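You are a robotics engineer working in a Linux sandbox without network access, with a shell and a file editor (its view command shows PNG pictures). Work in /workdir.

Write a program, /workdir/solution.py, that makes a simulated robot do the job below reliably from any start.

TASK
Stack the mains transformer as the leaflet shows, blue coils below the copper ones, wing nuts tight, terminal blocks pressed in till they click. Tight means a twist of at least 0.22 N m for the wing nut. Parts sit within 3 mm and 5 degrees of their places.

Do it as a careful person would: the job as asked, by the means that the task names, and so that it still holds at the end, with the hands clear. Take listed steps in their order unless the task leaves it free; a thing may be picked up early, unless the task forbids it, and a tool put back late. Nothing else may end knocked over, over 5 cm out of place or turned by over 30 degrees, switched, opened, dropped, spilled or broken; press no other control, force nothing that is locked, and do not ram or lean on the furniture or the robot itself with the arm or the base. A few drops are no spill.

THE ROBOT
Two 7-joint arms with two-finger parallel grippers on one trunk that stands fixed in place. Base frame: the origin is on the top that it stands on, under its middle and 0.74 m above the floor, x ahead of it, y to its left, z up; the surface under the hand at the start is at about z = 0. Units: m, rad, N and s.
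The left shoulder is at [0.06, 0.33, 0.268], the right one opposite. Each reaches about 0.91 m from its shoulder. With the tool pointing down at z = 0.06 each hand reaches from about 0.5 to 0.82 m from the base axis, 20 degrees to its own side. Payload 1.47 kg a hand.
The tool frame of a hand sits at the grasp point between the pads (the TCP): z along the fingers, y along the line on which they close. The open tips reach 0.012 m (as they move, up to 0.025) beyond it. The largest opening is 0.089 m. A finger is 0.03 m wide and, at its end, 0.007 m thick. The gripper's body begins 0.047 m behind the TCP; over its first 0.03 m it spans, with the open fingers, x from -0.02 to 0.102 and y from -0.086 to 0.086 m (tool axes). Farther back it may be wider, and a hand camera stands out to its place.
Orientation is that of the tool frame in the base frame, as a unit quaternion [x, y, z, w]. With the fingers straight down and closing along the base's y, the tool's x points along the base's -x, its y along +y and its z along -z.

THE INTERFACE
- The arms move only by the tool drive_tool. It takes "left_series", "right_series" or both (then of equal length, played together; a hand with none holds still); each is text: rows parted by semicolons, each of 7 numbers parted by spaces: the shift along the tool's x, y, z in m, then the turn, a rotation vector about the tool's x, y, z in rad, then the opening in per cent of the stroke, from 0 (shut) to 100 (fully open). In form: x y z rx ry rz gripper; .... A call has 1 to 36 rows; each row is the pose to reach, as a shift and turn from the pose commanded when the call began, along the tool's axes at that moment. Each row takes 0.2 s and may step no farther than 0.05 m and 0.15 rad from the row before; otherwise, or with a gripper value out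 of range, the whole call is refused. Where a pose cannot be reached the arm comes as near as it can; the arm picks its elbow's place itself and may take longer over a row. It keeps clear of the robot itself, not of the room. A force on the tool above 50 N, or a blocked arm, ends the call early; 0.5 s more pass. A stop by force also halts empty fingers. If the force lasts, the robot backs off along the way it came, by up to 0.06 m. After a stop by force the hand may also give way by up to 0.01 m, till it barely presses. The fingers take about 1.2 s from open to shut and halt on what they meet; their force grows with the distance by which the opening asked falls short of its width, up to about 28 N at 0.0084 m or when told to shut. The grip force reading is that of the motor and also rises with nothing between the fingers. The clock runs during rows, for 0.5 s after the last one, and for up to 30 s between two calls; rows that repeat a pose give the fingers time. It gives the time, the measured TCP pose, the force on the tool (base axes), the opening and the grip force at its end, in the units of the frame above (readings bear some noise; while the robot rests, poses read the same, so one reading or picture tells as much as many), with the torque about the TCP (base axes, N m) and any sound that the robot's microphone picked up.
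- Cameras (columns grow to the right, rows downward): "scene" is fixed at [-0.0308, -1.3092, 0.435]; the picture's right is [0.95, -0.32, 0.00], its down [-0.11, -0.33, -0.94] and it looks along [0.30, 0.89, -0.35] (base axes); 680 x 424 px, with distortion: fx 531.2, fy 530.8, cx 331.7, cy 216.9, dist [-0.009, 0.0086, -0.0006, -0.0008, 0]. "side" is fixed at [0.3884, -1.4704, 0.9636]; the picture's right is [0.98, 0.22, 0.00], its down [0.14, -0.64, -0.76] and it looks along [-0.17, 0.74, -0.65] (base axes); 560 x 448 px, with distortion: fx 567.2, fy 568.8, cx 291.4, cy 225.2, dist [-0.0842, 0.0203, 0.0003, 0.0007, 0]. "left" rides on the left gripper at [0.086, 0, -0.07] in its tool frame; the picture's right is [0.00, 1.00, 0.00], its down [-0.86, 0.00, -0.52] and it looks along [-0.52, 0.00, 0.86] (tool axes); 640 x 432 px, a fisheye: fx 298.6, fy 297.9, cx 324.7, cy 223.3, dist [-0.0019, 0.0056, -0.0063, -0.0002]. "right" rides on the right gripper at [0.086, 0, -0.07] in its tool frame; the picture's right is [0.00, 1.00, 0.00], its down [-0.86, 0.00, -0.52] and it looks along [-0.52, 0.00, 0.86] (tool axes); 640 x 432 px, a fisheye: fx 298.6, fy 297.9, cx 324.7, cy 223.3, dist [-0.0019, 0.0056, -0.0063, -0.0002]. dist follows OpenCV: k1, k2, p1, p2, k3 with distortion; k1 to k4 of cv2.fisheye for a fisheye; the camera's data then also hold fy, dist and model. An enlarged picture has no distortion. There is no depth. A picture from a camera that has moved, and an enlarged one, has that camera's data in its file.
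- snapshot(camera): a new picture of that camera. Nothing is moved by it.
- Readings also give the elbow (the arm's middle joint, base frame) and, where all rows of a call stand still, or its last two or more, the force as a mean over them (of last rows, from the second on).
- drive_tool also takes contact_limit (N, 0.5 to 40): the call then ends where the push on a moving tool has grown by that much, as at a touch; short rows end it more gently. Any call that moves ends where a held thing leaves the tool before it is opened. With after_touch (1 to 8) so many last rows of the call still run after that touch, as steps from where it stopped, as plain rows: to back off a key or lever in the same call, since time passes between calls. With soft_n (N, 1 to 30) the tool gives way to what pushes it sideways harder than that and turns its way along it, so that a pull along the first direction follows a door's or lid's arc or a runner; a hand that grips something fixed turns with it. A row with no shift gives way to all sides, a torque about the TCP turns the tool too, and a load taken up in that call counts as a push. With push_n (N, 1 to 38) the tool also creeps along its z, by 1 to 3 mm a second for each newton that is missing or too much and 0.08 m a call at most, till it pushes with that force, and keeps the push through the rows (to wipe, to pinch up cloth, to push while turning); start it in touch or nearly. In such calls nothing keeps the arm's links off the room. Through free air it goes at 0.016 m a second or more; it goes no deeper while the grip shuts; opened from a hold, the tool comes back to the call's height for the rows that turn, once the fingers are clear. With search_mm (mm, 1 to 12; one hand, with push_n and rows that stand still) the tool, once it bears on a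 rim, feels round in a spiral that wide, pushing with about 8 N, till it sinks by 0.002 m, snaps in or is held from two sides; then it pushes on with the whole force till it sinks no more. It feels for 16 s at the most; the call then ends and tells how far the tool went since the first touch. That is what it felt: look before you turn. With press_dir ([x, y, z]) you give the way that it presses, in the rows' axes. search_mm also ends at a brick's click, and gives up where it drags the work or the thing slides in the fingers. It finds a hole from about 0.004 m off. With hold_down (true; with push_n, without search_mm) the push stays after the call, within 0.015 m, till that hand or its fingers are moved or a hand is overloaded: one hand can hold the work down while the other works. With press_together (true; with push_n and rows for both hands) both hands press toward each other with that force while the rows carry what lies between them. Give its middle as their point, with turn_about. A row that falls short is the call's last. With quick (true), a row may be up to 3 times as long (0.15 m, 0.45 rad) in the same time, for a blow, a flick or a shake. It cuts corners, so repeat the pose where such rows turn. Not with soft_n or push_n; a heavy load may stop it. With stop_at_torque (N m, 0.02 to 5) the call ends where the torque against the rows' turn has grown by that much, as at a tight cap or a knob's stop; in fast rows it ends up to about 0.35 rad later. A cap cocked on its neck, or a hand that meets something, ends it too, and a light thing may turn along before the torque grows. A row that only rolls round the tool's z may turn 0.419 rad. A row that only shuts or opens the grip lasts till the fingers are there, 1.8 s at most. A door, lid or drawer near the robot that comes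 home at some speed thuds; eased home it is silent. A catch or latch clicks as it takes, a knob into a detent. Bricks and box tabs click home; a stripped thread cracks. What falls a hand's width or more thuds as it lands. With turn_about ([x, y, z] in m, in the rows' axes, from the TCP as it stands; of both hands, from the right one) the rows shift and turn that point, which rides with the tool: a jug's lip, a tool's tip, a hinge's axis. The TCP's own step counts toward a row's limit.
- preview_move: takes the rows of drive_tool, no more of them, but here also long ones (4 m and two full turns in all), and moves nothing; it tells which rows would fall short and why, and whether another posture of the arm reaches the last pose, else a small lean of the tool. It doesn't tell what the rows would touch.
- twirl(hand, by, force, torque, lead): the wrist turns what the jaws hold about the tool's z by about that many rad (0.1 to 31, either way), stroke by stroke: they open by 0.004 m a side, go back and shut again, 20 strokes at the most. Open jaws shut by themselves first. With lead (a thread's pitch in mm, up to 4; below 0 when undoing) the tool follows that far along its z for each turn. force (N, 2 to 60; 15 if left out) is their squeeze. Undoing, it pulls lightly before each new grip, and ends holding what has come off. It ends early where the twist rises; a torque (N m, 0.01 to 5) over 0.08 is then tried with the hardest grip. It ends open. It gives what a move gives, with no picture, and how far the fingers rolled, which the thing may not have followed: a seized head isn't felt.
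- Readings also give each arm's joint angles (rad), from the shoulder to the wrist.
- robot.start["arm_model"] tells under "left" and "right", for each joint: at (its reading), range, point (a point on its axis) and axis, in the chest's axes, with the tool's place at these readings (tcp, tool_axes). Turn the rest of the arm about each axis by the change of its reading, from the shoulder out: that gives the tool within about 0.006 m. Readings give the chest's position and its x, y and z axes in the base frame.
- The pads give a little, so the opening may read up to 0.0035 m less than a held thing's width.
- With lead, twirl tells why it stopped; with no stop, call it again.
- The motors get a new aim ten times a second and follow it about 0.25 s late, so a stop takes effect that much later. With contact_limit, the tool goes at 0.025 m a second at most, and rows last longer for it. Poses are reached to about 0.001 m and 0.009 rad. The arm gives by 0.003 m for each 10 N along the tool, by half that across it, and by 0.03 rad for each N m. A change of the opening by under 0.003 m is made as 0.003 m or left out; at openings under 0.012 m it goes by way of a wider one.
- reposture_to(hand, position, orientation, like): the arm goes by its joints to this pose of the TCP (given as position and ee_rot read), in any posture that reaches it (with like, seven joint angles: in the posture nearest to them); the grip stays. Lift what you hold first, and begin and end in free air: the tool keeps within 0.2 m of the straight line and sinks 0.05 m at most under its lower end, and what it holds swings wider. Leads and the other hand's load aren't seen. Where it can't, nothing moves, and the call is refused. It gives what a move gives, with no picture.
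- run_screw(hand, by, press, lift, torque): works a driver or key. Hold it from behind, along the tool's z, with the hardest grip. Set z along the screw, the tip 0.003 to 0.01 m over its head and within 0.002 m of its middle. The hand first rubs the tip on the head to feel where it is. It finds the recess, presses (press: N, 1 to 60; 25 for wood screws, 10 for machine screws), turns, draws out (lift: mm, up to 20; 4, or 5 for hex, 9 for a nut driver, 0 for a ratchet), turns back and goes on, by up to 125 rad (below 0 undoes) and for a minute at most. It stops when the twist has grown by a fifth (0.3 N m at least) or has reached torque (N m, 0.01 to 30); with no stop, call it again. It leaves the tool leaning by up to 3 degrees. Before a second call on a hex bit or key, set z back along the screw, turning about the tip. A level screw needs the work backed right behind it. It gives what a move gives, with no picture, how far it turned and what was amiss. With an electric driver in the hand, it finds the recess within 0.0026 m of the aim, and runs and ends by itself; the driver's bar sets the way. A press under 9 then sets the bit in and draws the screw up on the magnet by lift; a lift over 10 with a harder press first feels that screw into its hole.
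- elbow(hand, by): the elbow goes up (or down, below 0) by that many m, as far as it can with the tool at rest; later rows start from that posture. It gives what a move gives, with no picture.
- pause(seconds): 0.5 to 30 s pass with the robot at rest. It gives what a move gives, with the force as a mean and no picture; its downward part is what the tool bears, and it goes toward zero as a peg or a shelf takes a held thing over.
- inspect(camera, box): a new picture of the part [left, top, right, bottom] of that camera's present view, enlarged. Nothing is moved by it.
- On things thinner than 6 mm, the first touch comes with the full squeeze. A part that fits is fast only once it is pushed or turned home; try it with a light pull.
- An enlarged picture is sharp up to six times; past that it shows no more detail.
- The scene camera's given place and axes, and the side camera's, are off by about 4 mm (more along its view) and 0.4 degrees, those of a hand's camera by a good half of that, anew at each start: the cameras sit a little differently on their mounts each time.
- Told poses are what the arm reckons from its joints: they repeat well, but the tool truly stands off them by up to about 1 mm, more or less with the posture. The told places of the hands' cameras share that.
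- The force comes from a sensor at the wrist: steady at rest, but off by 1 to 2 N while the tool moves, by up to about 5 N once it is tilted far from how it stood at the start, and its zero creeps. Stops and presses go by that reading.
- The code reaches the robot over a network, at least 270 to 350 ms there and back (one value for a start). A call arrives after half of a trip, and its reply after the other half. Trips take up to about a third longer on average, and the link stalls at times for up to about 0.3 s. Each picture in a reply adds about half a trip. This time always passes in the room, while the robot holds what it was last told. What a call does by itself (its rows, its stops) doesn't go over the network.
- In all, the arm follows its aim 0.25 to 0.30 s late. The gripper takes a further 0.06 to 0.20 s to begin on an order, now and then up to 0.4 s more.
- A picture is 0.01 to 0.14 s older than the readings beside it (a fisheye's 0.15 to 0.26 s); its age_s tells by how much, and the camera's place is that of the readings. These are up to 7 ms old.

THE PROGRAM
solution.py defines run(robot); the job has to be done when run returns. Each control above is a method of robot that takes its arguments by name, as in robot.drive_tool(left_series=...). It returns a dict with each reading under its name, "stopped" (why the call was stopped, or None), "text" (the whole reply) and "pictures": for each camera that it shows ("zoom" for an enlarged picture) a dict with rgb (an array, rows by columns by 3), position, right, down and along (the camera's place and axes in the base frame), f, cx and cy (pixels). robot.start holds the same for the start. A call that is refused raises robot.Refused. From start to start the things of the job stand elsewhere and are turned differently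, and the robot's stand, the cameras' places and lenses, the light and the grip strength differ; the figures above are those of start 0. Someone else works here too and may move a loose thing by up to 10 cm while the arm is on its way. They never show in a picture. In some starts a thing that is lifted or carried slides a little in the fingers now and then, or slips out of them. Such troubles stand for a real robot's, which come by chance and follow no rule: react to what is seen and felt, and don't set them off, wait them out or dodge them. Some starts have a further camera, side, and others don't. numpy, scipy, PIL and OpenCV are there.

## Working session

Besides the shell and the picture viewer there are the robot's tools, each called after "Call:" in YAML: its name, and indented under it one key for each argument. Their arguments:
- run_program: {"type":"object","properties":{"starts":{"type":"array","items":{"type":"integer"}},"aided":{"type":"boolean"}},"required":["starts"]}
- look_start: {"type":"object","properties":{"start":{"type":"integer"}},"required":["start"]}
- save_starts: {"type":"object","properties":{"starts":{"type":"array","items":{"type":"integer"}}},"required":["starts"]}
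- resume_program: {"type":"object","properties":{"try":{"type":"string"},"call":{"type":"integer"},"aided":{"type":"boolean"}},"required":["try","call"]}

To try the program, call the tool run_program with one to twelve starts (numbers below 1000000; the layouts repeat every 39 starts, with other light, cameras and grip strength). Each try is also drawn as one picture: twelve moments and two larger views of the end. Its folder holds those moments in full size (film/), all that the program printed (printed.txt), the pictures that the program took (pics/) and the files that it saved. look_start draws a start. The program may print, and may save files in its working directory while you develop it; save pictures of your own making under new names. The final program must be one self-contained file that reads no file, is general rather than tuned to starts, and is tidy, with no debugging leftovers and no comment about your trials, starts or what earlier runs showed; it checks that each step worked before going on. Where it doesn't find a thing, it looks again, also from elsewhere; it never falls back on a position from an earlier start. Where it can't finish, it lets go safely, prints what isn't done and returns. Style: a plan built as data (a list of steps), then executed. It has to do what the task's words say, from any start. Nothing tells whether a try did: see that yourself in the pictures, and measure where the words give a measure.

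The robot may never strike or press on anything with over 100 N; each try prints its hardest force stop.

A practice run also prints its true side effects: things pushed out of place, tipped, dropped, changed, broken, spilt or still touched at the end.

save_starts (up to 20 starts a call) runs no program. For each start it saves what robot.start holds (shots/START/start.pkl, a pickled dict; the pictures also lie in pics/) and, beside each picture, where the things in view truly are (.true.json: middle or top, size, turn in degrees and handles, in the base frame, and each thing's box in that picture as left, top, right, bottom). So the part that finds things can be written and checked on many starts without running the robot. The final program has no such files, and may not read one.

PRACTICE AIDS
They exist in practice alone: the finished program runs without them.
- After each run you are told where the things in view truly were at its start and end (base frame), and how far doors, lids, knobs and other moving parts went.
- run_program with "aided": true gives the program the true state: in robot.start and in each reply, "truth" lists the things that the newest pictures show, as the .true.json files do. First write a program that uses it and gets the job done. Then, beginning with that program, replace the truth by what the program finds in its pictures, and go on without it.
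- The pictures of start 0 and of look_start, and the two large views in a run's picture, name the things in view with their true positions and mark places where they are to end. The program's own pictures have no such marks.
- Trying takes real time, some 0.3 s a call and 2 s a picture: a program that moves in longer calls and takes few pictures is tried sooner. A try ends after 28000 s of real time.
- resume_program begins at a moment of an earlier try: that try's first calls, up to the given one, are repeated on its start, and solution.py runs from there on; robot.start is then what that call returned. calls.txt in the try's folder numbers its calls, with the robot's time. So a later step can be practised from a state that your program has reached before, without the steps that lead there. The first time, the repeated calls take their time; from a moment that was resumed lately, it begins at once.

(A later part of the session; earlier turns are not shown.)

```bash
cd /workdir; cat src/f_planner.py src/h_plan.py
```

```text
# ---------------------------------------------------------------- choosing grips and routes

LEANS = (math.radians(-32), math.radians(62))
FINGER_ROOM, LET_GO_ROOM = 6 * MM, 3 * MM       # between a pad and the part, going in and coming out
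PAD_HALF_WIDTH, TIP_CLEAR = 15.5 * MM, 0.7 * MM
LOOK_HEIGHT, CARRY_HEIGHT = 70 * MM, 70 * MM
EXTRA_LEG, GOOD_ROUTE, BAD_ROUTE = 1.5, 2.0, 11.0


@dataclass(eq=False)
class Grip:
    tool: np.ndarray        # in the part's frame
    width: float
    cost: float


@dataclass(eq=False)
class Seat:
    """Where a part is to go. It is lowered the last rise over or into the holder."""
    pose: np.ndarray        # in the frame of the holder, or of the base if there is none
    holder: Thing = None
    rise: float = 0.0
    leans: tuple = LEANS

    @property
    def place(self):
        return self.holder.pose @ self.pose if self.holder else self.pose

    def holds(self, thing):
        """Whether the thing sits in the seat, or is so nearly on a leg or stud that it cannot be elsewhere."""
        miss = (thing.pose - self.place)[:3, 3]
        askew = min(angle_between(thing.pose, self.place @ same) for same in thing.shape.alike)
        return np.linalg.norm(miss) < 2 * MM and askew < (0.15 if self.rise else 0.05)


@dataclass(eq=False)
class Leg:
    """One carry of a part, from where it lies to a seat."""
    thing: Thing
    hand: Hand
    grip: Grip
    seat: Seat
    last: bool
    views: list = ()        # pictures of the seat's holder

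    @property
    def start(self):
        return self.thing.pose @ self.grip.tool

    @property
    def end(self):
        return self.seat.place @ self.grip.tool


def best_cover(patch, floors):
    """Where the middle of the pads' tip goes (tool x, z) for both pads to cover the patch, clear of the floors."""
    tips = np.dstack(np.meshgrid(np.arange(-16, 16.1, 1), np.arange(-8, 16.1, 0.25))).reshape(-1, 2) * MM
    tips += patch[:, ::2].mean(0)
    for down, depth in floors:
        tips = tips[tips @ down + PAD_HALF_WIDTH * abs(down[0]) <= depth + 1e-6]
    if not len(tips):
        return None, 0.0
    offset = patch[:, ::2] - tips[:, None]
    inside = np.clip(np.minimum(PAD_HALF_WIDTH - abs(offset[..., 0]), -offset[..., 1]) / (3.5 * MM), 0, 1)
    cover = np.min([inside[:, side * (patch[:, Y] - patch[:, Y].mean()) > -1 * MM].mean(1) for side in (1, -1)], 0)
    best = np.argmax(cover - 2 * abs(tips[:, 0] - patch[:, X].mean()) - tips[:, 1])
    return tips[best], float(cover[best])


@functools.cache
def grips_of(kind):
    """All ways to hold a part with the closing axis level and the tips clear of what it lies on."""
    shape, grips = SHAPES[kind], {}
    sides = undersides(shape)
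    for (axis, width, patch), sign, angle in itertools.product(shape.grips, (1, -1), np.arange(24) * math.pi / 12):
        ahead = np.eye(3)[Z if abs(axis[Z]) < 0.5 else Y]
        frame = make_pose(np.stack([np.cross(sign * axis, ahead), sign * axis, ahead], 1), (0, 0, 0)) @ turn(Y, angle)
        floors = [(-(side @ frame)[2, ::2], side[2, 3]) for side in sides
                  if abs((side @ frame)[2, 1]) < 0.01 and LEANS[0] < lean_of(side @ frame) < LEANS[1]]
        for dips in itertools.product({-TIP_CLEAR, shape.dip or -TIP_CLEAR}, repeat=len(floors)) if floors else []:
            tip, cover = best_cover(to_local(frame, patch),
                                    [(down, depth + dip) for (down, depth), dip in zip(floors, dips)])
            if cover > shape.least_cover:
                tool = frame @ shift(tip[0], 0, tip[1] - tip_reach(width))
                if spares(kind, tool, width):
                    grips[np.round(tool, 5).tobytes()] = Grip(tool, width, 2.5 * (1 - cover))
    return list(grips.values())


def spares(kind, tool, width):
    """Whether the open hand keeps clear of the part."""
    return clearance(moved_balls(tool, hand_balls(width + 2 * FINGER_ROOM)), [Thing(kind, np.eye(4))]) > 2 * MM


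def rough_grips(thing):
    """Pinches from all round on whatever lies between the pads. They serve only to move a part out of a corner."""
    grips = []
    points = to_world(thing.pose, thing.shape.outline(np.ones(3))[:, :3])
    depth = thing.pose[2, 3] - points[:, Z].min() - TIP_CLEAR
    for heading, lean in itertools.product(np.arange(24) * math.pi / 12, np.radians(np.arange(-30, 61, 15))):
        frame = tool_pose(thing.pose[:3, 3], heading, lean)
        local = to_local(frame, points)
        tip = best_cover(local[np.linalg.norm(local, axis=1) < 0.04], [(-frame[2, :3:2], depth)])[0]
        across = local[abs(local[:, X] - tip[0]) < PAD_HALF_WIDTH, Y]
        width = round(np.ptp(across), 3)
        tool = inverse(thing.pose) @ frame @ shift(tip[0], across.min() + width / 2, tip[1] - tip_reach(width))
        if width < STROKE - 2 * FINGER_ROOM and spares(thing.kind, tool, width):
            grips.append(Grip(tool, width, 1.0))
    return grips


class Planner:
    """Finds the hand, the grip and the stops by which a part gets to its seat."""

    def __init__(self, bench, hands):
        self.bench, self.hands = bench, hands
        self.failed = []        # hands and the tool poses at which they had no luck

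    def tool_costs(self, hand, tools, width, thing, pose, rise, placing):
        """What speaks against working at the tool poses, coming down from above (inf: impossible)."""
        joints, costs = hand.arm.solve(tools)
        for other, tool in self.failed:
            if other is hand:
                costs += 2 * (np.linalg.norm((tools - tool)[:, :3] * (0.1, 0.1, 0.1, 1), axis=(1, 2)) < 0.045)
        good = np.flatnonzero(np.isfinite(costs))
        if len(good):
            tools, top = tools[good], rise + (LOOK_HEIGHT / 2 if placing else LOOK_HEIGHT)
            obstacles, floor = self.bench.obstacles(hand, thing), floor_of(thing.shape, pose) + 1.5 * MM
            room, way = LET_GO_ROOM if placing else FINGER_ROOM, np.c_[way_up(tools), np.zeros(len(tools))][:, None]
            balls = moved_balls(tools, np.vstack([tip_balls(width), hand_balls(width + 2 * room)]))
            balls = np.hstack([balls, hand.arm.link_balls(joints[good])]) + thing.shape.dip * placing * way
            under = clearance(balls, obstacles, below=floor)
            beside = np.min([clearance(balls + height * way, obstacles, above=floor)
                             for height in np.linspace(0, top, 2 + int(top / 0.025))], 0)
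            squeeze = np.maximum(-0.6 * MM - under, 1.5 * MM - beside)
            costs[good] += (0.5 * hand.arm.solve(raised(tools, top, way[:, 0, :3]))[1] + 1.8 * abs(lean_of(tools))
                            + 2 * abs(tools[:, 2, Y]) + np.clip(1 - beside / (12 * MM), 0, 1)
                            + (squeeze > 0) * (6 + squeeze / MM))
            costs[good[squeeze > (0 if placing else 2 * MM)]] = np.inf
        return costs

    def costs(self, thing, poses, placing, rise=0.0, allowed=LEANS, grips=None):
        """Costs by pose, hand and grip of taking the thing from, or putting it in, each of the poses."""
        grips = grips or grips_of(thing.kind)
        widths = np.array([grip.width for grip in grips])
        tools = np.array(poses)[:, None] @ np.array([grip.tool for grip in grips])
        leans = lean_of(tools)
        usable = ((abs(tools[..., 2, Y]) < 0.12 + slant_of(thing.shape, poses[0]))
                  & (leans > allowed[0] - 0.03) & (leans < allowed[1] + 0.03))
        costs = np.full((len(self.hands), *usable.shape), np.inf)
        for width in set(widths[usable.any(0)]):
            chosen = usable & (widths == width)
            _, first, back = np.unique(np.round(tools[chosen] + 1e-7, 4), axis=0, return_index=True, return_inverse=True)
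            for k, hand in enumerate(self.hands):
                costs[k, chosen] = self.tool_costs(hand, tools[chosen][first], width, thing, poses[0], rise,
                                                   placing)[back.ravel()]
        return costs.swapaxes(0, 1) + [grip.cost / 2 for grip in grips]

    def stops(self, thing, seat):
        """Groups of seats in which the thing could wait for another grip, the likeliest first."""
        groups = []
        for board in self.bench.of_kind("board") if thing.kind == "terminal" else []:
            for side in (1, -1):
                slot = shift(0, side * 35 * MM, BOARD_TOP + 8 * MM)
                if clearance(np.r_[(board.pose @ slot)[:3, 3], 0.02][None], self.bench.besides(board, thing)) > 0:
                    groups.append([Seat(slot @ turn(Z, angle), board, 7 * MM) for angle in (0, math.pi)])
        halfway = (thing.pose[:2, 3] + 2 * seat.place[:2, 3]) / 3
        for spot in itertools.islice(self.bench.free_spots(thing, halfway), 12):
            groups.append([Seat(spot @ turn(Z, k * math.pi / 6) @ side) for side in undersides(thing.shape, True)
                           for k in range(12)])
        return sorted(groups, key=lambda group: sum(gap_between(group[0].place, tool) < 0.04 for _, tool in self.failed))

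    def leg(self, thing, costs, seat, last):
        hand, grip = np.unravel_index(costs.argmin(), costs.shape)
        return Leg(thing, self.hands[hand], grips_of(thing.kind)[grip], seat, last)

    def first_leg(self, thing, seat):
        """The first leg of the cheapest route, of up to three legs, from where the thing is to the seat."""
        start = self.costs(thing, [thing.pose], False)[0]
        seats = [replace(seat, pose=seat.pose @ same)
                 for same in (symmetries(12) if thing.shape.spins else thing.shape.alike)]
        ends = self.costs(thing, [each.place for each in seats], True, seat.rise, seat.leans)
        direct = (start + ends).min((1, 2))
        best, leg = direct.min(), self.leg(thing, start + ends[direct.argmin()], seats[direct.argmin()], True)
        firsts, lasts = [], []
        for count, group in enumerate(self.stops(thing, seat)):
            if best < GOOD_ROUTE + 1.5 * count or np.isinf(start).all() or np.isinf(ends).all():
                break
            poses = [stop.place for stop in group]
            settled = [max(similar_poses(thing.shape, pose), key=lambda each: round(abs(each[2, X]), 2))
                       for pose in poses]
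            for stop, put, take in zip(group, self.costs(thing, poses, True, group[0].rise),
                                       self.costs(thing, settled, False)):
                firsts.append(((start + put).min() + EXTRA_LEG, stop, start + put, take))
                lasts.append(((take + ends.min(0)).min(), stop, put))
            firsts, lasts = ([entry for entry in entries if np.isfinite(entry[0])] for entries in (firsts, lasts))
            for there, stop, costs, take in sorted(firsts, key=lambda entry: entry[0])[:60]:
                onward = min([(take + ends.min(0)).min()]
                             + [(take + put).min() + EXTRA_LEG + rest_cost
                                for rest_cost, _, put in sorted(lasts, key=lambda entry: entry[0])[:30]])
                if there + onward < best:
                    best, leg = there + onward, self.leg(thing, costs, stop, False)
        if np.isinf(ends).all():
            raise GiveUp(f"no hand can reach the {thing.kind}'s place")
        if best > BAD_ROUTE and start.min() > BAD_ROUTE / 2 and (grips := rough_grips(thing)):
            with contextlib.suppress(GiveUp):
                return self.to_stop(thing, seat, grips, self.costs(thing, [thing.pose], False, grips=grips)[0])
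        if np.isinf(best):
            raise GiveUp(f"no hand can take the {thing.kind} to its place")
        return leg

    def to_stop(self, thing, seat, grips, start):
        """A leg that just sets the thing down elsewhere; start has the costs by hand and grip of holding it."""
        for group in self.stops(thing, seat) if np.isfinite(start).any() else []:
            costs = start + self.costs(thing, [stop.place for stop in group], True, group[0].rise, grips=grips)
            if np.isfinite(costs.min()):
                stop, hand, grip = np.unravel_index(costs.argmin(), costs.shape)
                return Leg(thing, self.hands[hand], grips[grip], group[stop], False)
        raise GiveUp(f"there is no way to set the {thing.kind} down elsewhere")

    def way_out(self, leg):
        """A leg that sets the hand's load down with the grip that it has."""
        start = np.array([[0 if hand is leg.hand else np.inf] for hand in self.hands])
        return self.to_stop(leg.thing, leg.seat, [leg.grip], start)

    def hand_for(self, place):
        """The hand that is most at ease pointing straight down on the place."""
        def cost(hand):
            radius, bearing = polar(place, hand.arm.base)[:2]
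            tools = np.array([raised(tool_pose(place[:3, 3], bearing), height) for height in (0.02, 0.07)])
            return min(hand.arm.solve(tools)[1].sum(), 9 + radius) - 0.5 * hand.calibrated
        return min(self.hands, key=cost)

    def path(self, hand, end, onward=()):
        """A swing of the wrist round the arm's base, high enough above all things, to the end pose."""
        balls, obstacles = hand.balls(), self.bench.obstacles(hand, hand.load)
        paths = []
        for bulge in (0.0, -0.08, 0.08, -0.16, 0.16, -0.28):
            poses = hand.arc_to(end, bulge)
            count, shares = len(poses), np.linspace(0, 1, len(poses))
            spread = moved_balls(poses, balls)
            lowest = (spread[..., 2] - spread[..., 3]).min(1)
            lifts = np.maximum(CARRY_HEIGHT - lowest, 0) if count > 3 else np.zeros(count)
            margins = np.clip(np.minimum(shares, 1 - shares) * count * 6 * MM, 1 * MM, 18 * MM)
            for _ in range(16):
                spread = moved_balls(np.array([raised(*pair) for pair in zip(poses, lifts)]), balls)
                blocked = clearance(spread, obstacles) < margins
                lifts += 0.02 * blocked
                if not blocked.any():
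                    break
            heights = np.pad(poses[:, 2, 3] + lifts, 1, mode="edge")
            poses[:, 2, 3] = np.max([heights[:-2], heights[1:-1], heights[2:]], 0)
            joints, costs = hand.arm.solve(poses[1:])
            if not blocked.any() and clearance(hand.arm.link_balls(joints), obstacles[:-1]).min() > 0:
                paths.append((min(costs.max(), 9) + 10 * lifts.max() + 2 * abs(bulge), [*poses, end]))
                if paths[-1][0] < 1.2:
                    break
        for _, poses in sorted(paths, key=lambda entry: entry[0]):
            if hand.would_reach([*poses, *onward]):
                return poses
        return None


# ---------------------------------------------------------------- the leaflet's steps

@dataclass
class Fit:
    """Bring a part to its seat."""
    kind: str
    x: float            # the part's middle along its holder (mm)
    z: float            # and its height (mm)
    rise: float         # how far it is lowered over its leg or stud (mm)
    finish: callable = Worker.put
    holder: str = "core"
    leans: tuple = LEANS

    def __call__(self, worker):
        holder = worker.bench.of_kind(self.holder)[0]
        worker.fit(self.kind, Seat(shift(self.x * MM, 0, self.z * MM), holder, self.rise * MM, self.leans), self.finish)


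def pair(kind, x, bottom, height, over):
    return [(kind, Fit(kind, side * x, bottom + height / 2, over - bottom)) for side in (1, -1)]


PLAN = [
    ("finding the parts", Worker.find_everything),
    *pair("spacer", LEG, PLATE_TOP, 6, LEG_TOP),
    *pair("blue coil", LEG, PLATE_TOP + 6, 28, LEG_TOP),
    *pair("spacer", LEG, PLATE_TOP + 34, 6, LEG_TOP),
    *pair("copper coil", LEG, PLATE_TOP + 40, 28, LEG_TOP),
    ("yoke", Fit("yoke", 0, LEG_TOP + 12, 0)),
    *pair("sleeve", STUD, COLLAR_TOP, 94, STUD_TOP),
    ("bar", Fit("bar", 0, BAR_TOP - 4, STUD_TOP - BAR_TOP + 8)),
    *pair("washer", STUD, BAR_TOP, 3, STUD_TOP),
    *(("nut", Fit("nut", side * STUD, STUD_TOP + 6.3, 4.2, Worker.screw, leans=(LEANS[0], QUARTER)))
      for side in (1, -1)),
    ("tightening the nuts", Worker.retighten),
    *(("terminal", Fit("terminal", side * SOCKET, 4 + 8, 7, Worker.plug, "bar", (0, 0))) for side in (1, -1)),
]


def run(robot):
    worker, done = Worker(robot), 0
    try:
        for _, step in PLAN:
            step(worker)
            done += 1
    except (Trouble, robot.Refused) as trouble:
        print(f"Stopped: {trouble}. Not done: {', '.join(name for name, _ in PLAN[done:])}.")
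    worker.withdraw()
```

```bash
cd /workdir; sed -n 1,260p src/g_worker.py
```

```text
# ---------------------------------------------------------------- working with the hands

SEEN_SUPPORT, GOOD_SUPPORT = 0.6, 0.8
SIDE_STEP, HOVER = 45 * MM, 12 * MM
NEAR_BY, FROM_AFAR = 0.21, 0.32      # heights of the tool for looking round a point
ON_STUD = np.array([0.5 * MM, 0.5 * MM, 3 * MM, 0.01, 0.01, 0.1])
PITCH, WINGS_BELOW_TCP, WING_ROOM = 1.25 * MM, 28.2 * MM, 48 * MM
STROKE_END, FAST_ROLL, TIGHT = 1.3, 0.4, 0.36
NUT_DOWN, STROKES_A_NUT = (BAR_TOP + 3 + 10.5) * MM, 36
AS_GRIPPED = np.array([1 * MM, 0.4 * MM, 0.15 * MM, 0.008, 0.008, 0.008])
SLID = np.array([2 * MM, 0.4 * MM, 2 * MM, 0.012, 0.08, 0.012])
CLICK_PUSH, LEGS_A_PART = 26, 14
SHALLOW_GRIP = 0.6      # for a grip that costs more, the finger tips feel for the floor
STANDING = np.array([1.5 * MM, 1.5 * MM, 0.7 * MM, 0.003, 0.003, 0.02])
FEELERS = MM * np.array([(0, 0), (1, 0), (-1, 0), (0, 1), (0, -1), (1.2, 1.2), (-1.2, 1.2), (-1.2, -1.2), (1.2, -1.2)])
# Hand, place of the TCP and heading for pictures of the bench; the second round looks from elsewhere.
SURVEYS = [[("left", 0.33, 0.17, 0), ("left", 0.36, 0.4, 0), ("right", 0.33, -0.8, 0), ("right", 0.33, -0.55, 0),
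            ("right", 0.36, -0.3, 0), ("right", 0.33, -0.05, 0)],
           [("right", x, y, heading) for x, heading in ((0.22, -QUARTER), (0.42, QUARTER))
            for y in (-0.68, -0.48, -0.15, 0.02)]
           + [("left", x, y, heading) for x, heading in ((0.22, -QUARTER), (0.42, QUARTER)) for y in (0.15, 0.5)]]


class Worker:
    def __init__(self, robot):
        self.robot, self.bench = robot, Bench()
        self.hands = {name: Hand(robot, name) for name in ("right", "left")}
        self.planner = Planner(self.bench, list(self.hands.values()))
        self.parked = set()

    # ---- getting about

    def travel(self, hand, pose, onward=()):
        for other in self.hands.values():
            if other is not hand:
                self.park(other)
        self.swing(hand, pose, onward)

    def swing(self, hand, pose, onward=()):
        """Goes to the pose, in a posture from which the poses onward can be reached too."""
        self.parked.discard(hand)
        if np.linalg.norm(to_twist(inverse(hand.pose) @ pose) * (1, 1, 1, 0.1, 0.1, 0.1)) < 12 * MM:
            return hand.follow([pose])
        hand.lift_elbow()
        for straighten in (False, True):
            if straighten:
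                self.straighten(hand, pose)
            path = self.planner.path(hand, pose, onward)
            if path:
                with contextlib.suppress(OutOfReach):
                    return hand.follow(path)
        raise OutOfReach(f"the {hand.name} arm finds no way there")

    def straighten(self, hand, goal):
        """Rises, and goes by the joints to a plain posture high up on the way to the goal."""
        first, last = polar(np.array([hand.pose, goal]) @ shift(z=-WRIST), hand.arm.base)
        hops = np.linspace(first, last, 2 + int(abs(last - first)[1] / 1.1))
        plain = np.array([from_polar((np.clip(radius, 0.32, 0.42), bearing, 0.4, 0, 0), hand.arm.base)
                          for radius, bearing in hops[:, :2]])
        plain[-1] = plain[-1] @ turn(Z, np.clip(last[3], -2.4, 2.4))
        for height in (0.24, 0.36):
            with contextlib.suppress(OutOfReach):
                hand.follow([shift(*(plain[0] - hand.aim)[:2, 3] * (height > 0.3) / 2, max(height - hand.aim[2, 3], 0))
                             @ hand.aim])
        for pose, joints in zip(plain, hand.arm.solve(plain)[0]) if hand.pose[2, 3] > 0.25 else []:
            with contextlib.suppress(self.robot.Refused):
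                hand.read(self.robot.reposture_to(hand=hand.name, position=pose[:3, 3].tolist(), like=joints.tolist(),
                                                  orientation=Rotation.from_matrix(pose[:3, :3]).as_quat().tolist()))

    def park(self, hand):
        if hand not in self.parked:
            self.swing(hand, from_polar((0.34, math.copysign(1.2, hand.arm.base[1]), 0.36, 0, 0), hand.arm.base))
            self.parked.add(hand)

    # ---- looking

    def survey(self, stations):
        pictures = []
        for name, x, y, heading in stations:
            if self.bench.area[1] - 0.15 < y < self.bench.area[3] + 0.15:
                with contextlib.suppress(Trouble):
                    self.travel(self.hands[name], tool_pose((x, y, 0.38), heading, 0.26))
                    pictures.append(self.hands[name].snapshot())
        return pictures

    def find_kinds(self, kinds, pictures):
        """Finds the core and the things of the kinds, adding rounds of pictures until none is missing."""
        bench = self.bench
        bench.things = bench.of_kind("robot")
        for count, stations in enumerate(SURVEYS, 1):
            if len(pictures) < count:
                pictures.append(self.survey(stations))
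            views = sum(pictures[:count], [])
            if (bench.of_kind("core") or bench.find_core(views)) and bench.find_kit(kinds, views):
                break
        if not bench.of_kind("core"):
            raise GiveUp("the core is not to be seen")

    def find_everything(self):
        """Finds the large things, fits the cameras' mounts on them, and then finds all things anew."""
        pictures = []
        self.find_kinds(LANDMARKS, pictures)
        for hand in self.hands.values():
            self.calibrate(hand)
        self.find_kinds(KIT, pictures)

    def look_round(self, hand, point, height, size):
        """Enlarged pictures of a point from several sides, with the tool about so high above the bench."""
        radius, bearing = polar(shift(*point), hand.arm.base)[:2]
        middle = from_polar((np.clip(radius, 0.22, 0.62 - 0.4 * height), bearing, height, 0, 0), hand.arm.base)[:3, 3]
        poses = np.array([tool_pose(middle + lift * UP, bearing - twist, lean) @ shift(0.3 * (height - NEAR_BY))
                          for twist, lean, lift in ((-2.0, 0, 0), (-0.7, 0.45, 0), (0.6, 0, 0.1), (1.9, -0.15, 0))])
        pictures = []
        for pose in poses[np.isfinite(hand.arm.solve(poses)[1])]:
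            with contextlib.suppress(Trouble):
                self.travel(hand, pose)
                pictures.append(hand.zoom(point, size))
        return pictures

    def calibrate(self, hand):
        """Fits the camera's mount to views of one thing from several sides."""
        def remoteness(thing):
            return abs(polar(thing.pose, hand.arm.base)[0] - 0.42)

        things = [thing for thing in self.bench.besides(*self.bench.fitted)
                  if thing.kind in ("core", *LANDMARKS) and remoteness(thing) < 0.17]
        for thing in sorted(things, key=lambda thing: remoteness(thing) - 2 * thing.shape.radius)[:2]:
            if hand.calibrated:
                break
            others = self.bench.besides(thing)
            pictures = self.look_round(hand, thing.pose[:3, 3] + 0.03 * UP, NEAR_BY, 2.2 * thing.shape.radius + 0.02)
            if len(pictures) > 2:
                pose = fit_mount(thing, pictures, others)
                hand.calibrated = min(support(thing.shape, pose, [each], others) for each in pictures) > SEEN_SUPPORT
                thing.pose, hand.mount_error = (pose, hand.mount_error) if hand.calibrated else (thing.pose, np.eye(4))

    def measure(self, thing, pictures, play, axes=np.eye(3), spans=None):
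        """Fits the thing anew, and tells whether the pictures bear it out."""
        shape, others = thing.shape, self.bench.besides(thing)
        starts = [thing.pose, sweep(shape, thing.pose, pictures, others, spans, 1.2 * MM, axes)]
        poses = [refine(shape, start, pictures, others, play, axes, reach=1.5 * MM) for start in starts]
        scores = [support(shape, pose, pictures, others) for pose in poses]
        best = int(scores[1] > scores[0] + 0.02)
        thing.score = scores[best]
        if thing.score > SEEN_SUPPORT:
            thing.pose = poses[best]
        return thing.score > SEEN_SUPPORT

    def look_at(self, hand, thing):
        """Measures a thing that lies free from close by, and tells whether it is there."""
        picture = hand.zoom(thing.pose[:3, 3], 2 * thing.shape.radius + 0.03)
        spans = (7 * MM, 7 * MM, 0, 0, 0, 0.12 if len(thing.shape.alike) < 24 or abs(thing.pose[2, Z]) < 0.9 else 0)
        fits = []
        for thing.pose in similar_poses(thing.shape, thing.pose):
            self.measure(thing, [picture], ON_TOP, spans=spans)
            fits.append((thing.score - 0.1 * bool(fits), thing.pose))
        thing.score, thing.pose = max(fits, key=lambda fit: fit[0])
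        return thing.score > SEEN_SUPPORT

    def clues(self, kind, near):
        """Rounds of poses that a missing thing may have: near the pose it last had, then all over the bench."""
        if near is not None:
            middle = np.array([*near[:2, 3], 0.08])
            pictures = self.look_round(self.planner.hand_for(shift(*middle)), middle - 0.05 * UP, FROM_AFAR, 0.38)
            if len(pictures) > 1:
                yield itertools.islice(search(kind, pictures, middle, (0.15, 0.15, 0.08), self.bench.things), 4)
        ways = [(lying, floor) for lying in SHAPES[kind].rests if len(lying.face) for floor in {0.0, KIT[kind][1] * MM}]
        for stations in SURVEYS:
            yield [thing.pose for thing in self.bench.find(kind, 2, self.survey(stations), self.bench.area, ways)]

    def seek(self, kind, near=None):
        """Finds one more thing of the kind, and makes sure of it from close by."""
        best = Thing(kind, near)
        for guesses in self.clues(kind, near):
            for guess in filter(self.bench.covers, guesses):
                hand, middle = self.planner.hand_for(guess), guess[:3, 3]
                self.calibrate(hand)
                pictures = self.look_round(hand, middle, max(NEAR_BY, middle[Z] + 0.12), 2 * best.shape.radius + 0.07)
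                if len(pictures) > 1:
                    best = max(best, self.bench.locate(kind, guess, pictures), key=lambda each: each.score)
                if best.score > GOOD_SUPPORT:
                    break
            if best.score > SEEN_SUPPORT:
                self.bench.things.append(best)
                return best
        raise GiveUp(f"a {kind} is nowhere to be seen")

    def measure_load(self, hand):
        """Fits the load in the fingers. One picture tells its distance poorly, so that is left
        as it was gripped unless the load has plainly slid."""
        thing, others = hand.load, self.bench.besides(hand.load)
        thing.pose = gripped = hand.pose @ hand.gripped
        pictures = [hand.zoom(gripped[:3, 3], 2 * thing.shape.radius + 0.02)]
        sight = unit(gripped[:3, 3] - pictures[0].camera[:3, 3])
        across = unit(np.cross(hand.pose[:3, Y], sight))
        axes = np.stack([across, np.cross(sight, across), sight], 1)
        held = refine(thing.shape, gripped, pictures, others, AS_GRIPPED, axes, reach=1.5 * MM)
        score = support(thing.shape, held, pictures, others)
        for span in (2.4 * MM, 12 * MM):
            if self.measure(thing, pictures, SLID, hand.pose[:3, :3], (span, 0, span, 0, 30 * span, 0)) and (
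                    max(score, thing.score) > GOOD_SUPPORT):
                break
        slide = np.linalg.norm([*(thing.pose - gripped)[:3, 3] @ axes * (1, 0, 0.4),
                                angle_between(thing.pose, gripped) * thing.shape.radius * 0.7])
        if max(score, thing.score) < SEEN_SUPPORT:
            raise Trouble(f"the {thing.kind} is not seen in the fingers")
        if slide > 1.3 * MM and thing.score > score:
            hand.gripped = inverse(hand.pose) @ thing.pose
        else:
            thing.pose = held
        hand.in_hand = inverse(hand.pose) @ thing.pose

    def measure_holder(self, holder, pictures):
        """Fits what a part goes onto. It stands level, but each arm sees it a little differently."""
        fitted, before = self.bench.fitted, holder.pose
        level = fitted[holder].pose[2, 3] if holder in fitted else 0.0
        holder.pose = shift(*before[:2, 3], level) @ turn(Z, math.atan2(before[1, 0], before[0, 0]))
        if not any(self.measure(holder, pictures, STANDING, spans=(span, span, 0, 0, 0, 6 * span))
                   for span in (3.6 * MM, 15 * MM)):
            raise Trouble(f"the {holder.kind} is not seen where it was")
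        for thing, seat in fitted.items():
            if seat.holder is holder:
                thing.pose = holder.pose @ inverse(before) @ thing.pose

    # ---- taking and putting

    def take(self, leg):
        thing, hand, width, planned, way = leg.thing, leg.hand, leg.grip.width, leg.start, way_up(leg.start)
        hand.asked = width + 2 * FINGER_ROOM
        self.travel(hand, raised(planned, LOOK_HEIGHT, way), [raised(planned, LOOK_HEIGHT / 2, way), planned])
        if not self.look_at(hand, thing):
            raise Lost(f"the {thing.kind} is not where it was")
        grasp = leg.start
        if gap_between(grasp, planned) > 7 * MM or angle_between(grasp, planned) > 0.12:
            raise Replan(f"the {thing.kind} lies a little differently")
        hand.follow([raised(grasp, 45 * MM, way)])
        short = hand.lower(raised(grasp, 4 * MM, way), 3, 3 * MM, way) + 4 * MM
        if short < 6 * MM:
            sunk_tips = moved_balls(raised(grasp, -3 * MM, way), tip_balls(width))
            on_floor = clearance(sunk_tips, self.bench.obstacles(hand, thing)) < -1.5 * MM
            feel = 4 * MM * (leg.grip.cost > SHALLOW_GRIP and on_floor)
            short = hand.lower(raised(grasp, -feel, way), 2, 1 * MM - feel / 8, way) - feel
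        if short > 2.5 * MM:
            hand.follow([raised(grasp, LOOK_HEIGHT, way)])
            raise Trouble(f"the fingers met something beside the {thing.kind}")
        hand.set_fingers(0)
        if abs(hand.opening - width + 1 * MM) > 2.5 * MM:
            hand.set_fingers(width + 2 * FINGER_ROOM)
            hand.follow([raised(grasp, LOOK_HEIGHT, way)])
            raise Trouble(f"the fingers did not close on the {thing.kind}")
        hand.load, hand.held_width, hand.in_hand = thing, width, inverse(hand.pose) @ thing.pose
        hand.in_hand = make_pose(inverse(leg.grip.tool)[:3, :3], hand.in_hand[:3, 3])
        hand.in_hand[1, 3] = inverse(leg.grip.tool)[1, 3]
        hand.gripped = hand.in_hand
        hand.rise(40 * MM)

    @staticmethod
    def viewpoint(leg, side):
        """A tool pose above the seat, to one side and drawn back, that is within reach."""
        seat = leg.seat
```

```bash
cd /workdir; sed -n 260,500p src/g_worker.py; cat dev/hooks.py; cat dev/lg.sh dev/ld.sh
```

```text
        seat = leg.seat
        height = max(seat.rise + LOOK_HEIGHT / 2, STUD_TOP * MM + 0.03 - seat.place[2, 3])
        tool = raised(leg.end, max(height * (seat.holder.kind != "board"), 0.045))
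        ahead, across = unit(np.cross(tool[:3, Y], -UP)), tool[:3, Y]
        back = 0.03 + 0.11 * max(math.sin(lean_of(tool)), 0) ** 2
        poses = np.array([shift(*(side * share * SIDE_STEP * across - (back - less) * ahead)) @ tool
                          for less in (0, 0.03, -0.03, 0.06, back) for share in (1, 0.5)] + [tool])
        return poses[np.isfinite(leg.hand.arm.solve(poses)[1]).argmax()]

    @staticmethod
    def seat_picture(leg):
        return leg.hand.zoom(leg.seat.place[:3, 3] + leg.seat.rise / 2 * UP, max(0.16, 2.4 * leg.thing.shape.radius))

    def view_holder(self, leg):
        """Measures what the part goes onto from both sides, in the posture in which it will be put there."""
        leg.views = []
        for side in (1, -1) if leg.seat.holder else ():
            self.travel(leg.hand, self.viewpoint(leg, side))
            leg.views.append(self.seat_picture(leg))
        if leg.views:
            self.measure_holder(leg.seat.holder, leg.views)

    def align(self, leg):
        """Brings the load just above its seat, and measures both once more."""
        hand, seat, holder = leg.hand, leg.seat, leg.seat.holder
        for _ in range(3):
            tool = seat.place @ inverse(hand.in_hand)
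            self.travel(hand, raised(tool, seat.rise + HOVER), [raised(tool, seat.rise / 2), tool])
            expected = inverse(seat.place) @ hand.load.pose
            self.measure_load(hand)
            if holder:
                picture, others = self.seat_picture(leg), self.bench.besides(holder)
                if len(picture.visible_edges(holder.shape, holder.pose, others)) > 40 and (
                        support(holder.shape, holder.pose, [picture], others) < 0.2):
                    raise Trouble(f"the {holder.kind} has moved")
                self.measure_holder(holder, [*leg.views, picture])
            change = to_twist(inverse(expected) @ inverse(seat.place) @ hand.load.pose)
            if np.linalg.norm(change * (1, 1, 1, 0.03, 0.03, 0.03)) < 1.2 * MM:
                return

    def enter(self, hand, seat):
        """Starts the load over or into its holder, feeling round where it bears on the rim."""
        started = max(seat.rise - 6 * MM, hand.load.shape.dip)
        for x, y in FEELERS:
            tool = shift(x, y) @ seat.place @ inverse(hand.in_hand)
            if x or y:
                hand.follow([raised(tool, seat.rise + 2 * MM)])
            if hand.sink(raised(tool, started), 6, 1 * MM) < 1.7 * MM:
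                return tool
        hand.rise(LOOK_HEIGHT / 2)
        raise Trouble(f"the {hand.load.kind} does not fit onto the {seat.holder.kind}")

    def put(self, leg):
        """Lowers the load into its seat. Where the finger tips touch first, it is let go from there."""
        hand, seat, thing = leg.hand, leg.seat, leg.thing
        self.align(leg)
        tool = self.enter(hand, seat) if seat.rise > 6 * MM else seat.place @ inverse(hand.in_hand)
        if seat.rise > 12 * MM:
            hand.sink(raised(tool, 5 * MM), 7, 4 * MM)
        short = hand.sink(raised(tool, -1.5 * MM), 3, 1 * MM) - 1.5 * MM
        tips = moved_balls(tool, tip_balls(hand.opening))
        overhang = max(floor_of(thing.shape, seat.place) - (tips[:, 2] - tips[:, 3]).min(), 0)
        if short > 3 * MM + (0 if thing.shape.spins and leg.last else overhang) + 6 * MM * (not seat.holder):
            raise Trouble(f"the {thing.kind} stops short of its seat")
        self.let_go(leg)
        if not (leg.last and thing.shape.spins):
            if not self.look_at(hand, thing) or leg.last and not seat.holds(thing):
                raise Lost(f"the {thing.kind} is not seen where it was put")

    @staticmethod
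    def let_go(leg):
        hand = leg.hand
        hand.load, leg.thing.pose = None, leg.seat.place
        hand.set_fingers(leg.grip.width + 2 * LET_GO_ROOM)
        hand.rise(leg.seat.rise + LOOK_HEIGHT / 2)
        hand.set_fingers(leg.grip.width + 4 * FINGER_ROOM)

    def screw(self, leg):
        """Sets the nut on the end of its stud, and runs it down."""
        self.put(leg)
        self.tighten(leg.thing, leg.seat)

    def tighten(self, nut, seat, snug=False):
        """Turns a nut by its wings, half a turn at a time, until it is down and bears the twist."""
        hand = self.planner.hand_for(seat.place)
        self.calibrate(hand)
        bearing = polar(seat.place, hand.arm.base)[1]
        hand.asked = WING_ROOM
        self.travel(hand, raised(self.over_wings(nut, nut.pose[:3, 3], bearing), LOOK_HEIGHT / 2))
        self.measure_nut(hand, nut, seat)
        axis, tight = nut.pose[:3, 3], False
        for stroke in range(STROKES_A_NUT):
            starting = nut.pose[2, 3] > seat.place[2, 3] - 1.2 * PITCH
            grasp = self.over_wings(nut, axis, bearing)
            hand.follow([shift(*grasp[:3, 3] - hand.aim[:3, 3]) @ hand.aim])
            hand.roll(axis, wrapped(heading_of(hand.aim) - bearing) - wrapped(heading_of(grasp) - bearing), FAST_ROLL)
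            hand.set_fingers(0)
            angle, sunk = wrapped(heading_of(grasp) - bearing) + STROKE_END, 0.0
            if starting:
                snug = hand.roll(axis, angle, FAST_ROLL, push_n=4 + min(stroke // 3, 5), stop_at_torque=0.15)
            elif not snug:
                sunk = PITCH * angle / (2 * math.pi)
                snug = hand.roll(axis, angle, FAST_ROLL, sunk, stop_at_torque=0.12)
            if snug and nut.pose[2, 3] > NUT_DOWN + 2.5 * MM:
                hand.roll(axis, wrapped(heading_of(hand.aim) - bearing) - STROKE_END, FAST_ROLL / 2)
            elif snug:
                tight = self.twist(hand, axis)
            nut.pose = shift(*axis[:2], nut.pose[2, 3] - sunk * (not snug)) @ turn(Z, heading_of(hand.pose))
            force = hand.force
            hand.set_fingers(WING_ROOM)
            axis = axis + 0.1 * MM * (force - hand.force)
            if starting or snug or stroke % 3 == 0:
                self.measure_nut(hand, nut, seat)
            if tight:
                break
            snug = False
        hand.rise(LOOK_HEIGHT / 2)
        if not tight:
            raise GiveUp("the nut does not come tight")

    @staticmethod
    def twist(hand, axis):
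        """Turns on in small steps, and tells whether the twist has come up to TIGHT."""
        for _ in range(12):
            hand.roll(axis, 0.08, 0.04)
            if hand.torque[Z] > TIGHT:
                return True
        return False

    @staticmethod
    def over_wings(nut, axis, bearing):
        """The tool pose for pinching the wings' faces that leaves the wrist most room to turn on."""
        ahead = (math.atan2(nut.pose[1, 0], nut.pose[0, 0]) - bearing + STROKE_END - 0.5) % math.pi + 0.5
        return tool_pose((*axis[:2], nut.pose[2, 3] + WINGS_BELOW_TCP), bearing - STROKE_END + ahead)

    def measure_nut(self, hand, nut, seat):
        """Fits the nut on its stud; as its wings may lie in any direction, that is searched if need be."""
        picture = hand.zoom(nut.pose[:3, 3], 0.06)
        if not any(self.measure(nut, [picture], ON_STUD, spans=spans) for spans in (
                (0, 0, 3.6 * MM, 0, 0, 0.3), (2.4 * MM, 2.4 * MM, 6 * MM, 0, 0, QUARTER))) or (
                gap_between(nut.pose, seat.place) > 4 * MM):
            hand.rise(LOOK_HEIGHT / 2)
            raise Lost("the nut is not on its stud")

    def plug(self, leg):
        """Feels the terminal's pegs into their holes and presses until it clicks."""
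        hand, seat, thing = leg.hand, leg.seat, leg.thing
        self.align(leg)
        hand.heard = ""
        hand.lower(seat.place @ inverse(hand.in_hand), 2, 0.5 * MM)
        hand.drive([hand.aim] * 3, push_n=CLICK_PUSH, search_mm=4)
        if not hand.clicked:
            self.measure_load(hand)
            if np.linalg.norm((thing.pose - seat.place)[:3, 3]) > 3.5 * MM:
                raise Trouble("the terminal's pegs did not find their holes")
        self.let_go(leg)
        if not hand.clicked:
            above = tool_pose(seat.place[:3, 3], heading_of(hand.pose)) @ shift(z=-tip_reach(0) - 9 * MM)
            hand.asked = 0
            hand.follow([raised(above, 25 * MM), raised(above, 10 * MM)])
            hand.lower(above, 3, 1 * MM)
            hand.drive([hand.aim] * 8, push_n=CLICK_PUSH + 6)
            hand.rise(LOOK_HEIGHT / 2)
        if not hand.clicked:
            raise Trouble("the terminal did not click")

    # ---- a step from start to end

    def deliver(self, leg, finish):
        """Brings the load into the leg's seat, or else sets it down for a new grip; tells whether it is fitted."""
        hand = leg.hand
        for attempt in range(5):
            try:
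                if attempt:
                    self.view_holder(leg)
                (finish if leg.last else Worker.put)(self, leg)
                return leg.last
            except Trouble as trouble:
                if isinstance(trouble, (Lost, GiveUp)) or not hand.load:
                    raise
                print(f"{trouble}; trying again")
                if gap_between(hand.load.pose, leg.seat.place) < 0.02:
                    hand.rise(max((leg.seat.place - hand.load.pose)[2, 3] + leg.seat.rise + LOOK_HEIGHT / 2, 2 * MM))
                if attempt or isinstance(trouble, (Blocked, OutOfReach)):
                    self.planner.failed += [(hand, leg.end)] * 2
                    leg = self.planner.way_out(leg)
        raise GiveUp(f"the {hand.load.kind} cannot be set down")

    def fit(self, kind, seat, finish):
        """Brings a part of the kind to the seat, with stops on the way where needed."""
        bench = self.bench
        thing = min(bench.loose(kind) or [self.seek(kind)], key=lambda each: gap_between(each.pose, seat.place))
        for _ in range(LEGS_A_PART):
            if finish is Worker.put and seat.holds(thing):
                break
            leg = self.planner.first_leg(thing, seat)
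            target = leg.end
            try:
                self.calibrate(leg.hand)
                self.view_holder(leg)
                target = leg.start
                self.take(leg)
                if self.deliver(leg, finish):
                    break
            except Lost as trouble:
                print(f"{trouble}; looking for it")
                bench.things.remove(thing)
                leg.hand.load = None
                thing = self.seek(kind, thing.pose)
            except Trouble as trouble:
                if leg.hand.load or isinstance(trouble, GiveUp):
                    raise
                if not isinstance(trouble, Replan):
                    self.planner.failed.append((leg.hand, target))
                print(f"{trouble}; trying again")
        else:
            raise GiveUp(f"the {kind} did not get to its place")
        bench.fitted[thing] = seat

    def retighten(self):
        """Tries the nuts again, since tightening one may ease the other."""
        for nut, seat in self.bench.fitted.items():
            if nut.kind == "nut":
                self.tighten(nut, seat, snug=True)

    def withdraw(self):
        """Sets down what is still held, and takes the hands out of the way."""
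        for hand in self.hands.values():
            with contextlib.suppress(Trouble, self.robot.Refused):
                if hand.load:
                    hand.lower(raised(hand.aim, -hand.load.pose[2, 3]), 3, 4 * MM)
                    hand.load = None
                    hand.set_fingers(hand.held_width + 2 * FINGER_ROOM)
                    hand.rise(LOOK_HEIGHT)
            with contextlib.suppress(Trouble, self.robot.Refused):
                self.park(hand)


# ---- dev hooks
import time as _time, pickle as _pickle, traceback as _tb, os as _os
_LOG=open('log.txt','w'); _T0=_time.time(); _ST={'calls':0,'clock':0,'n':0,'truth':None}
np.set_printoptions(suppress=True,precision=2,linewidth=200)
_os.makedirs('v',exist_ok=True)
def log(*a):
    _LOG.write('[%d %.0f %.0fs] '%(_ST['calls'],_ST['clock'],_time.time()-_T0)+' '.join(str(x) for x in a)+'\n');_LOG.flush()
def _d(T):
    return '(%.1f %.1f %.1f y%.1f t%.1f)'%(*(T[:3,3]*1e3),math.degrees(math.atan2(T[1,0],T[0,0])),math.degrees(math.acos(min(1,np.abs(T[2,:3]).max()))))
def _tool(T):
    return '(%.1f %.1f %.1f h%.0f l%.0f)'%(*(T[:3,3]*1e3),math.degrees(math.atan2(T[0,1],-T[1,1])),math.degrees(lean_of(T)))
class _Robot:
    def __init__(s,r): s._r=r; s.start=r.start; s.Refused=r.Refused
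    def __getattr__(s,n):
        f=getattr(s._r,n)
        def g(**k):
            _ST['calls']+=1
            try: r=f(**k)
            except s._r.Refused as e:
                log('REFUSED',n,e);raise
            _ST['clock']=r.get('clock',_ST['clock'])
            if 'truth' in r and r['truth']: _ST['truth']=r['truth']
            if n=='preview_move':
                if 'fall short' in r['text']: log('  preview:',r['text'][:40]+' ... '+r['text'][-170:].replace('\n',' '))
            elif n not in('inspect','snapshot'):
                h=k.get('hand') or ('left' if 'left_series' in k else 'right')
                T=make_pose(Rotation.from_quat(r[h+'_ee_rot']).as_matrix(),r[h+'_position'])
                opt={a:b for a,b in k.items() if 'series' not in a and a not in('like','orientation','position')}
                rows=k[h+'_series'].count(';')+1 if h+'_series' in k else ''
                ex={a:b for a,b in r.items() if a not in s.start and 'joints allow' not in a and a!='truth' and 'mean force' not in a and not a.startswith('stopped')}
                log('   .',n[:5],h[0],rows,opt or '',_tool(T),'op %.1f'%(r[h+'_opening']*1e3),'g%.0f'%r[h+'_gripper_force'],'F',r[h+'_ft_force'],'Tz',r[h+'_wrist_torque'][2],'Q'+','.join('%.1f'%q for q in r[h+'_joint angles'])+' e%.0f'%(r[h+'_elbow'][2]*100),(r['stopped'] or '').replace('the force on the tool changed by as much as was asked; the commanded pose now lies on the row','contact').replace(' hand)',')')[:110],ex or '')
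            return r
        return g
def _wrap(cls,name,before=None,after=None):
    f=getattr(cls,name,None)
    if f is None: return
    def g(*a,**k):
        c=before(*a,**k) if before else None
        try: r=f(*a,**k)
        except Trouble as e:
            if not hasattr(e,'seen'): e.seen=1; log('TROUBLE in',name,':',e)
            raise
        if after: after(r,c,*a,**k)
        return r
    setattr(cls,name,g)
def _draw(pic,thing,pose,others):
    im=(255*(pic.image/255)**.8).astype(np.uint8).copy()
    e=pic.visible_edges(thing.shape,pose,others)
    for u in pic.project(to_world(pose,e[:,:3])): cv2.circle(im,(int(u[0]*16),int(u[1]*16)),20,(255,0,255),-1,cv2.LINE_AA,4)
    return im
def _keep(pic):
    ok,jpg=cv2.imencode('.jpg',pic.data['rgb'],[1,95])
    return dict({k:v for k,v in pic.data.items() if k!='rgb'},jpg=jpg,tool=pic.tool,opening=pic.opening,mount=pic.hand.mount_error,in_hand=pic.hand.in_hand)
def _measured(r,c,w,thing,pictures,*a,**k):
    _ST['n']+=1;n=_ST['n'];others=w.bench.besides(thing)
    D=thing.pose[:3,3]-c[:3,3]
    log('  measure#%d'%n,thing.kind,r,'s%.2f'%thing.score,_d(thing.pose),'moved',D*1e3,'%.1fdeg'%math.degrees(angle_between(c,thing.pose)))
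    _pickle.dump(dict(kind=thing.kind,before=c,after=thing.pose,args=a,kw=k,pics=[_keep(p) for p in pictures],others=[(t.kind,t.pose) for t in others],load=[i for i,t in enumerate(others) if t is pictures[0].hand.load]),open('v/%03d.pkl'%n,'wb'))
_wrap(Worker,'measure',lambda w,t,*a,**k:t.pose,_measured)
_wrap(Worker,'measure_load',lambda w,h:h.gripped,lambda r,c,w,h:log('  LOAD',h.load.kind,'held' if h.gripped is c else 'SLID',(h.in_hand-c)[:3,3]*1e3,np.degrees(to_twist(h.in_hand@inverse(c))[3:])))
_wrap(Planner,'first_leg',lambda *a:_time.time(),lambda r,c,p,t,s:log('LEG',t.kind,_d(t.pose),r.hand.name,'w%.0f'%(r.grip.width*1e3),_tool(t.pose@r.grip.tool),'->',_tool(r.seat.place@r.grip.tool),'last' if r.last else 'stop','%.1fs'%(_time.time()-c)))
_wrap(Worker,'calibrate',lambda w,h:h.calibrated,lambda r,c,w,h:c or log('CALIBRATED',h.name,h.calibrated,to_twist(h.mount_error)*1e3))
_wrap(Bench,'find',None,lambda r,c,b,kind,*a,**k:log('FIND',kind,['%s %.2f'%(_d(t.pose),t.score) for t in r]))
for _n in('take','put','travel','swing','align','fit','straighten','seek','plug','screw','deliver','measure_holder','withdraw','tighten','measure_nut'):
    _wrap(Worker,_n,lambda *a,_n=_n,**k:log(' >',_n) if _n in('put','straighten','seek','plug','screw','withdraw','tighten') else None)
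def _near_truth(thing):
    ts=[t for t in (_ST['truth'] or []) if isinstance(t,dict) and 'centre' in t]
    t=min(ts,key=lambda t:np.linalg.norm(np.array(t['centre'])-thing.pose[:3,3]),default=None)
    return t and (t['name'],t['centre'])
def _located(r,c,b,kind,guess,pictures):
    _ST['n']+=1;n=_ST['n']
    log('LOCATE#%d'%n,kind,'guess',_d(guess),'->',_d(r.pose),'slant %.0f s%.2f'%(math.degrees(slant_of(r.shape,r.pose)),r.score),len(pictures),'views %.0fs'%(_time.time()-c),_near_truth(r))
    _pickle.dump(dict(kind=kind,before=guess,after=r.pose,pics=[_keep(p) for p in pictures],others=[(t.kind,t.pose) for t in b.things]),open('v/%03d.pkl'%n,'wb'))
_wrap(Bench,'locate',lambda *a:_time.time(),_located)
_search=search
def search(kind,pictures,middle,spans,others):
    if spans[0]>.1:
        _ST['n']+=1;n=_ST['n'];log('SEARCH#%d'%n,kind,middle*1e3,len(pictures),'views')
        _pickle.dump(dict(kind=kind,before=shift(*middle),after=shift(*middle),pics=[_keep(p) for p in pictures],others=[(t.kind,t.pose) for t in others]),open('v/%03d.pkl'%n,'wb'))
    return _search(kind,pictures,middle,spans,others)
_W={}
_wrap(Worker,'__init__',None,lambda r,c,w,*a:_W.update(w=w))
def _save_state(*a,**k):
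    w=_W['w'];b=w.bench
    _pickle.dump(dict(things=[(t.kind,t.pose,(b.fitted[t].pose,b.fitted[t].holder.kind) if t in b.fitted else False,{k:v for k,v in vars(t).items() if k not in('kind','pose')}) for t in b.things],area=b.area,room=b.room.pose,mount={n:(h.mount_error,h.calibrated) for n,h in w.hands.items()},parked=[h.name for h in w.parked],start={k:v for k,v in w.robot.start.items() if k in('arm_model','chest axes','chest position')},hands={n:(h.aim,h.asked) for n,h in w.hands.items()}),open('v/state%04d.pkl'%_ST['calls'],'wb'))
_wrap(Planner,'first_leg',_save_state)
def _restore(w,blob):
    import base64
    st=_pickle.loads(base64.b64decode(blob));b=w.bench;b.things=[]
    for k,p,f,x in st['things']:
        t=Thing(k,p);vars(t).update(x);b.things.append(t)
        if f:b.fitted[t]=f
    for t,f in b.fitted.items(): b.fitted[t]=Seat(shift(z=t.level),b.things[1]) if f is True else Seat(f[0],b.of_kind(f[1])[0])
    b.area=st['area'];b.room.pose=st['room']
    for n,(m,c) in st['mount'].items(): w.hands[n].mount_error,w.hands[n].calibrated=m,c
    w.parked={w.hands[n] for n in st['parked']}
    for n,(a,o) in st.get('hands',{}).items(): w.hands[n].aim,w.hands[n].asked=a,o
_run=run
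_RESUME=None
def run(robot):
    robot=_Robot(robot)
    if _RESUME:
        import base64
        blob,step,call=_RESUME; st=_pickle.loads(base64.b64decode(blob)); _ST['calls']=call
        print('resumed with',sorted(k for k in robot.start if 'left' not in k and 'right' not in k),list(robot.start['pictures']))
        robot.start=dict(robot.start); 
        for k,v in st.get('start',{}).items(): robot.start.setdefault(k,v)
        robot.start['pictures']=dict(robot.start.get('pictures') or {})
        for n in('left','right'):
            if n not in robot.start['pictures']: robot.start['pictures'][n]=robot.snapshot(camera=n)['pictures'][n]
        PLAN[:]=[('restore',lambda w:_restore(w,blob))]+PLAN[1+step+(step>16):]
    try: _run(robot)
    except Exception:
        log(_tb.format_exc());print(_tb.format_exc()[-300:])
    _save_state();log('END')
#!/bin/bash
# lg.sh RUN [startS]: log without drive lines and failed alternatives
grep -h -v -E '\] +\. |nut False s0.[0-5]' /workdir/runs/$(printf %03d $1)_${2:-*}/log.txt | cut -c1-150
#!/bin/bash
# ld.sh RUN FROM TO [startS]: all log lines of calls FROM..TO, shortened
awk -v a=$2 -v b=$3 '{c=substr($1,2)+0} c>=a && c<=b' /workdir/runs/$(printf %03d $1)_${4:-*}/log.txt | grep -v 'nut False s0.[0-5]' | sed -E 's/^\[([0-9]+) [0-9]+ [0-9]+s\] +/\1 /; s/ Q[-0-9.,]+ e[0-9]+/'"${Q:+&}"'/; s/stopped in row/stop/; s/: contact.*//; s/contact_limit/cl/; s/drive //' | cut -c1-${W:-150}
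```

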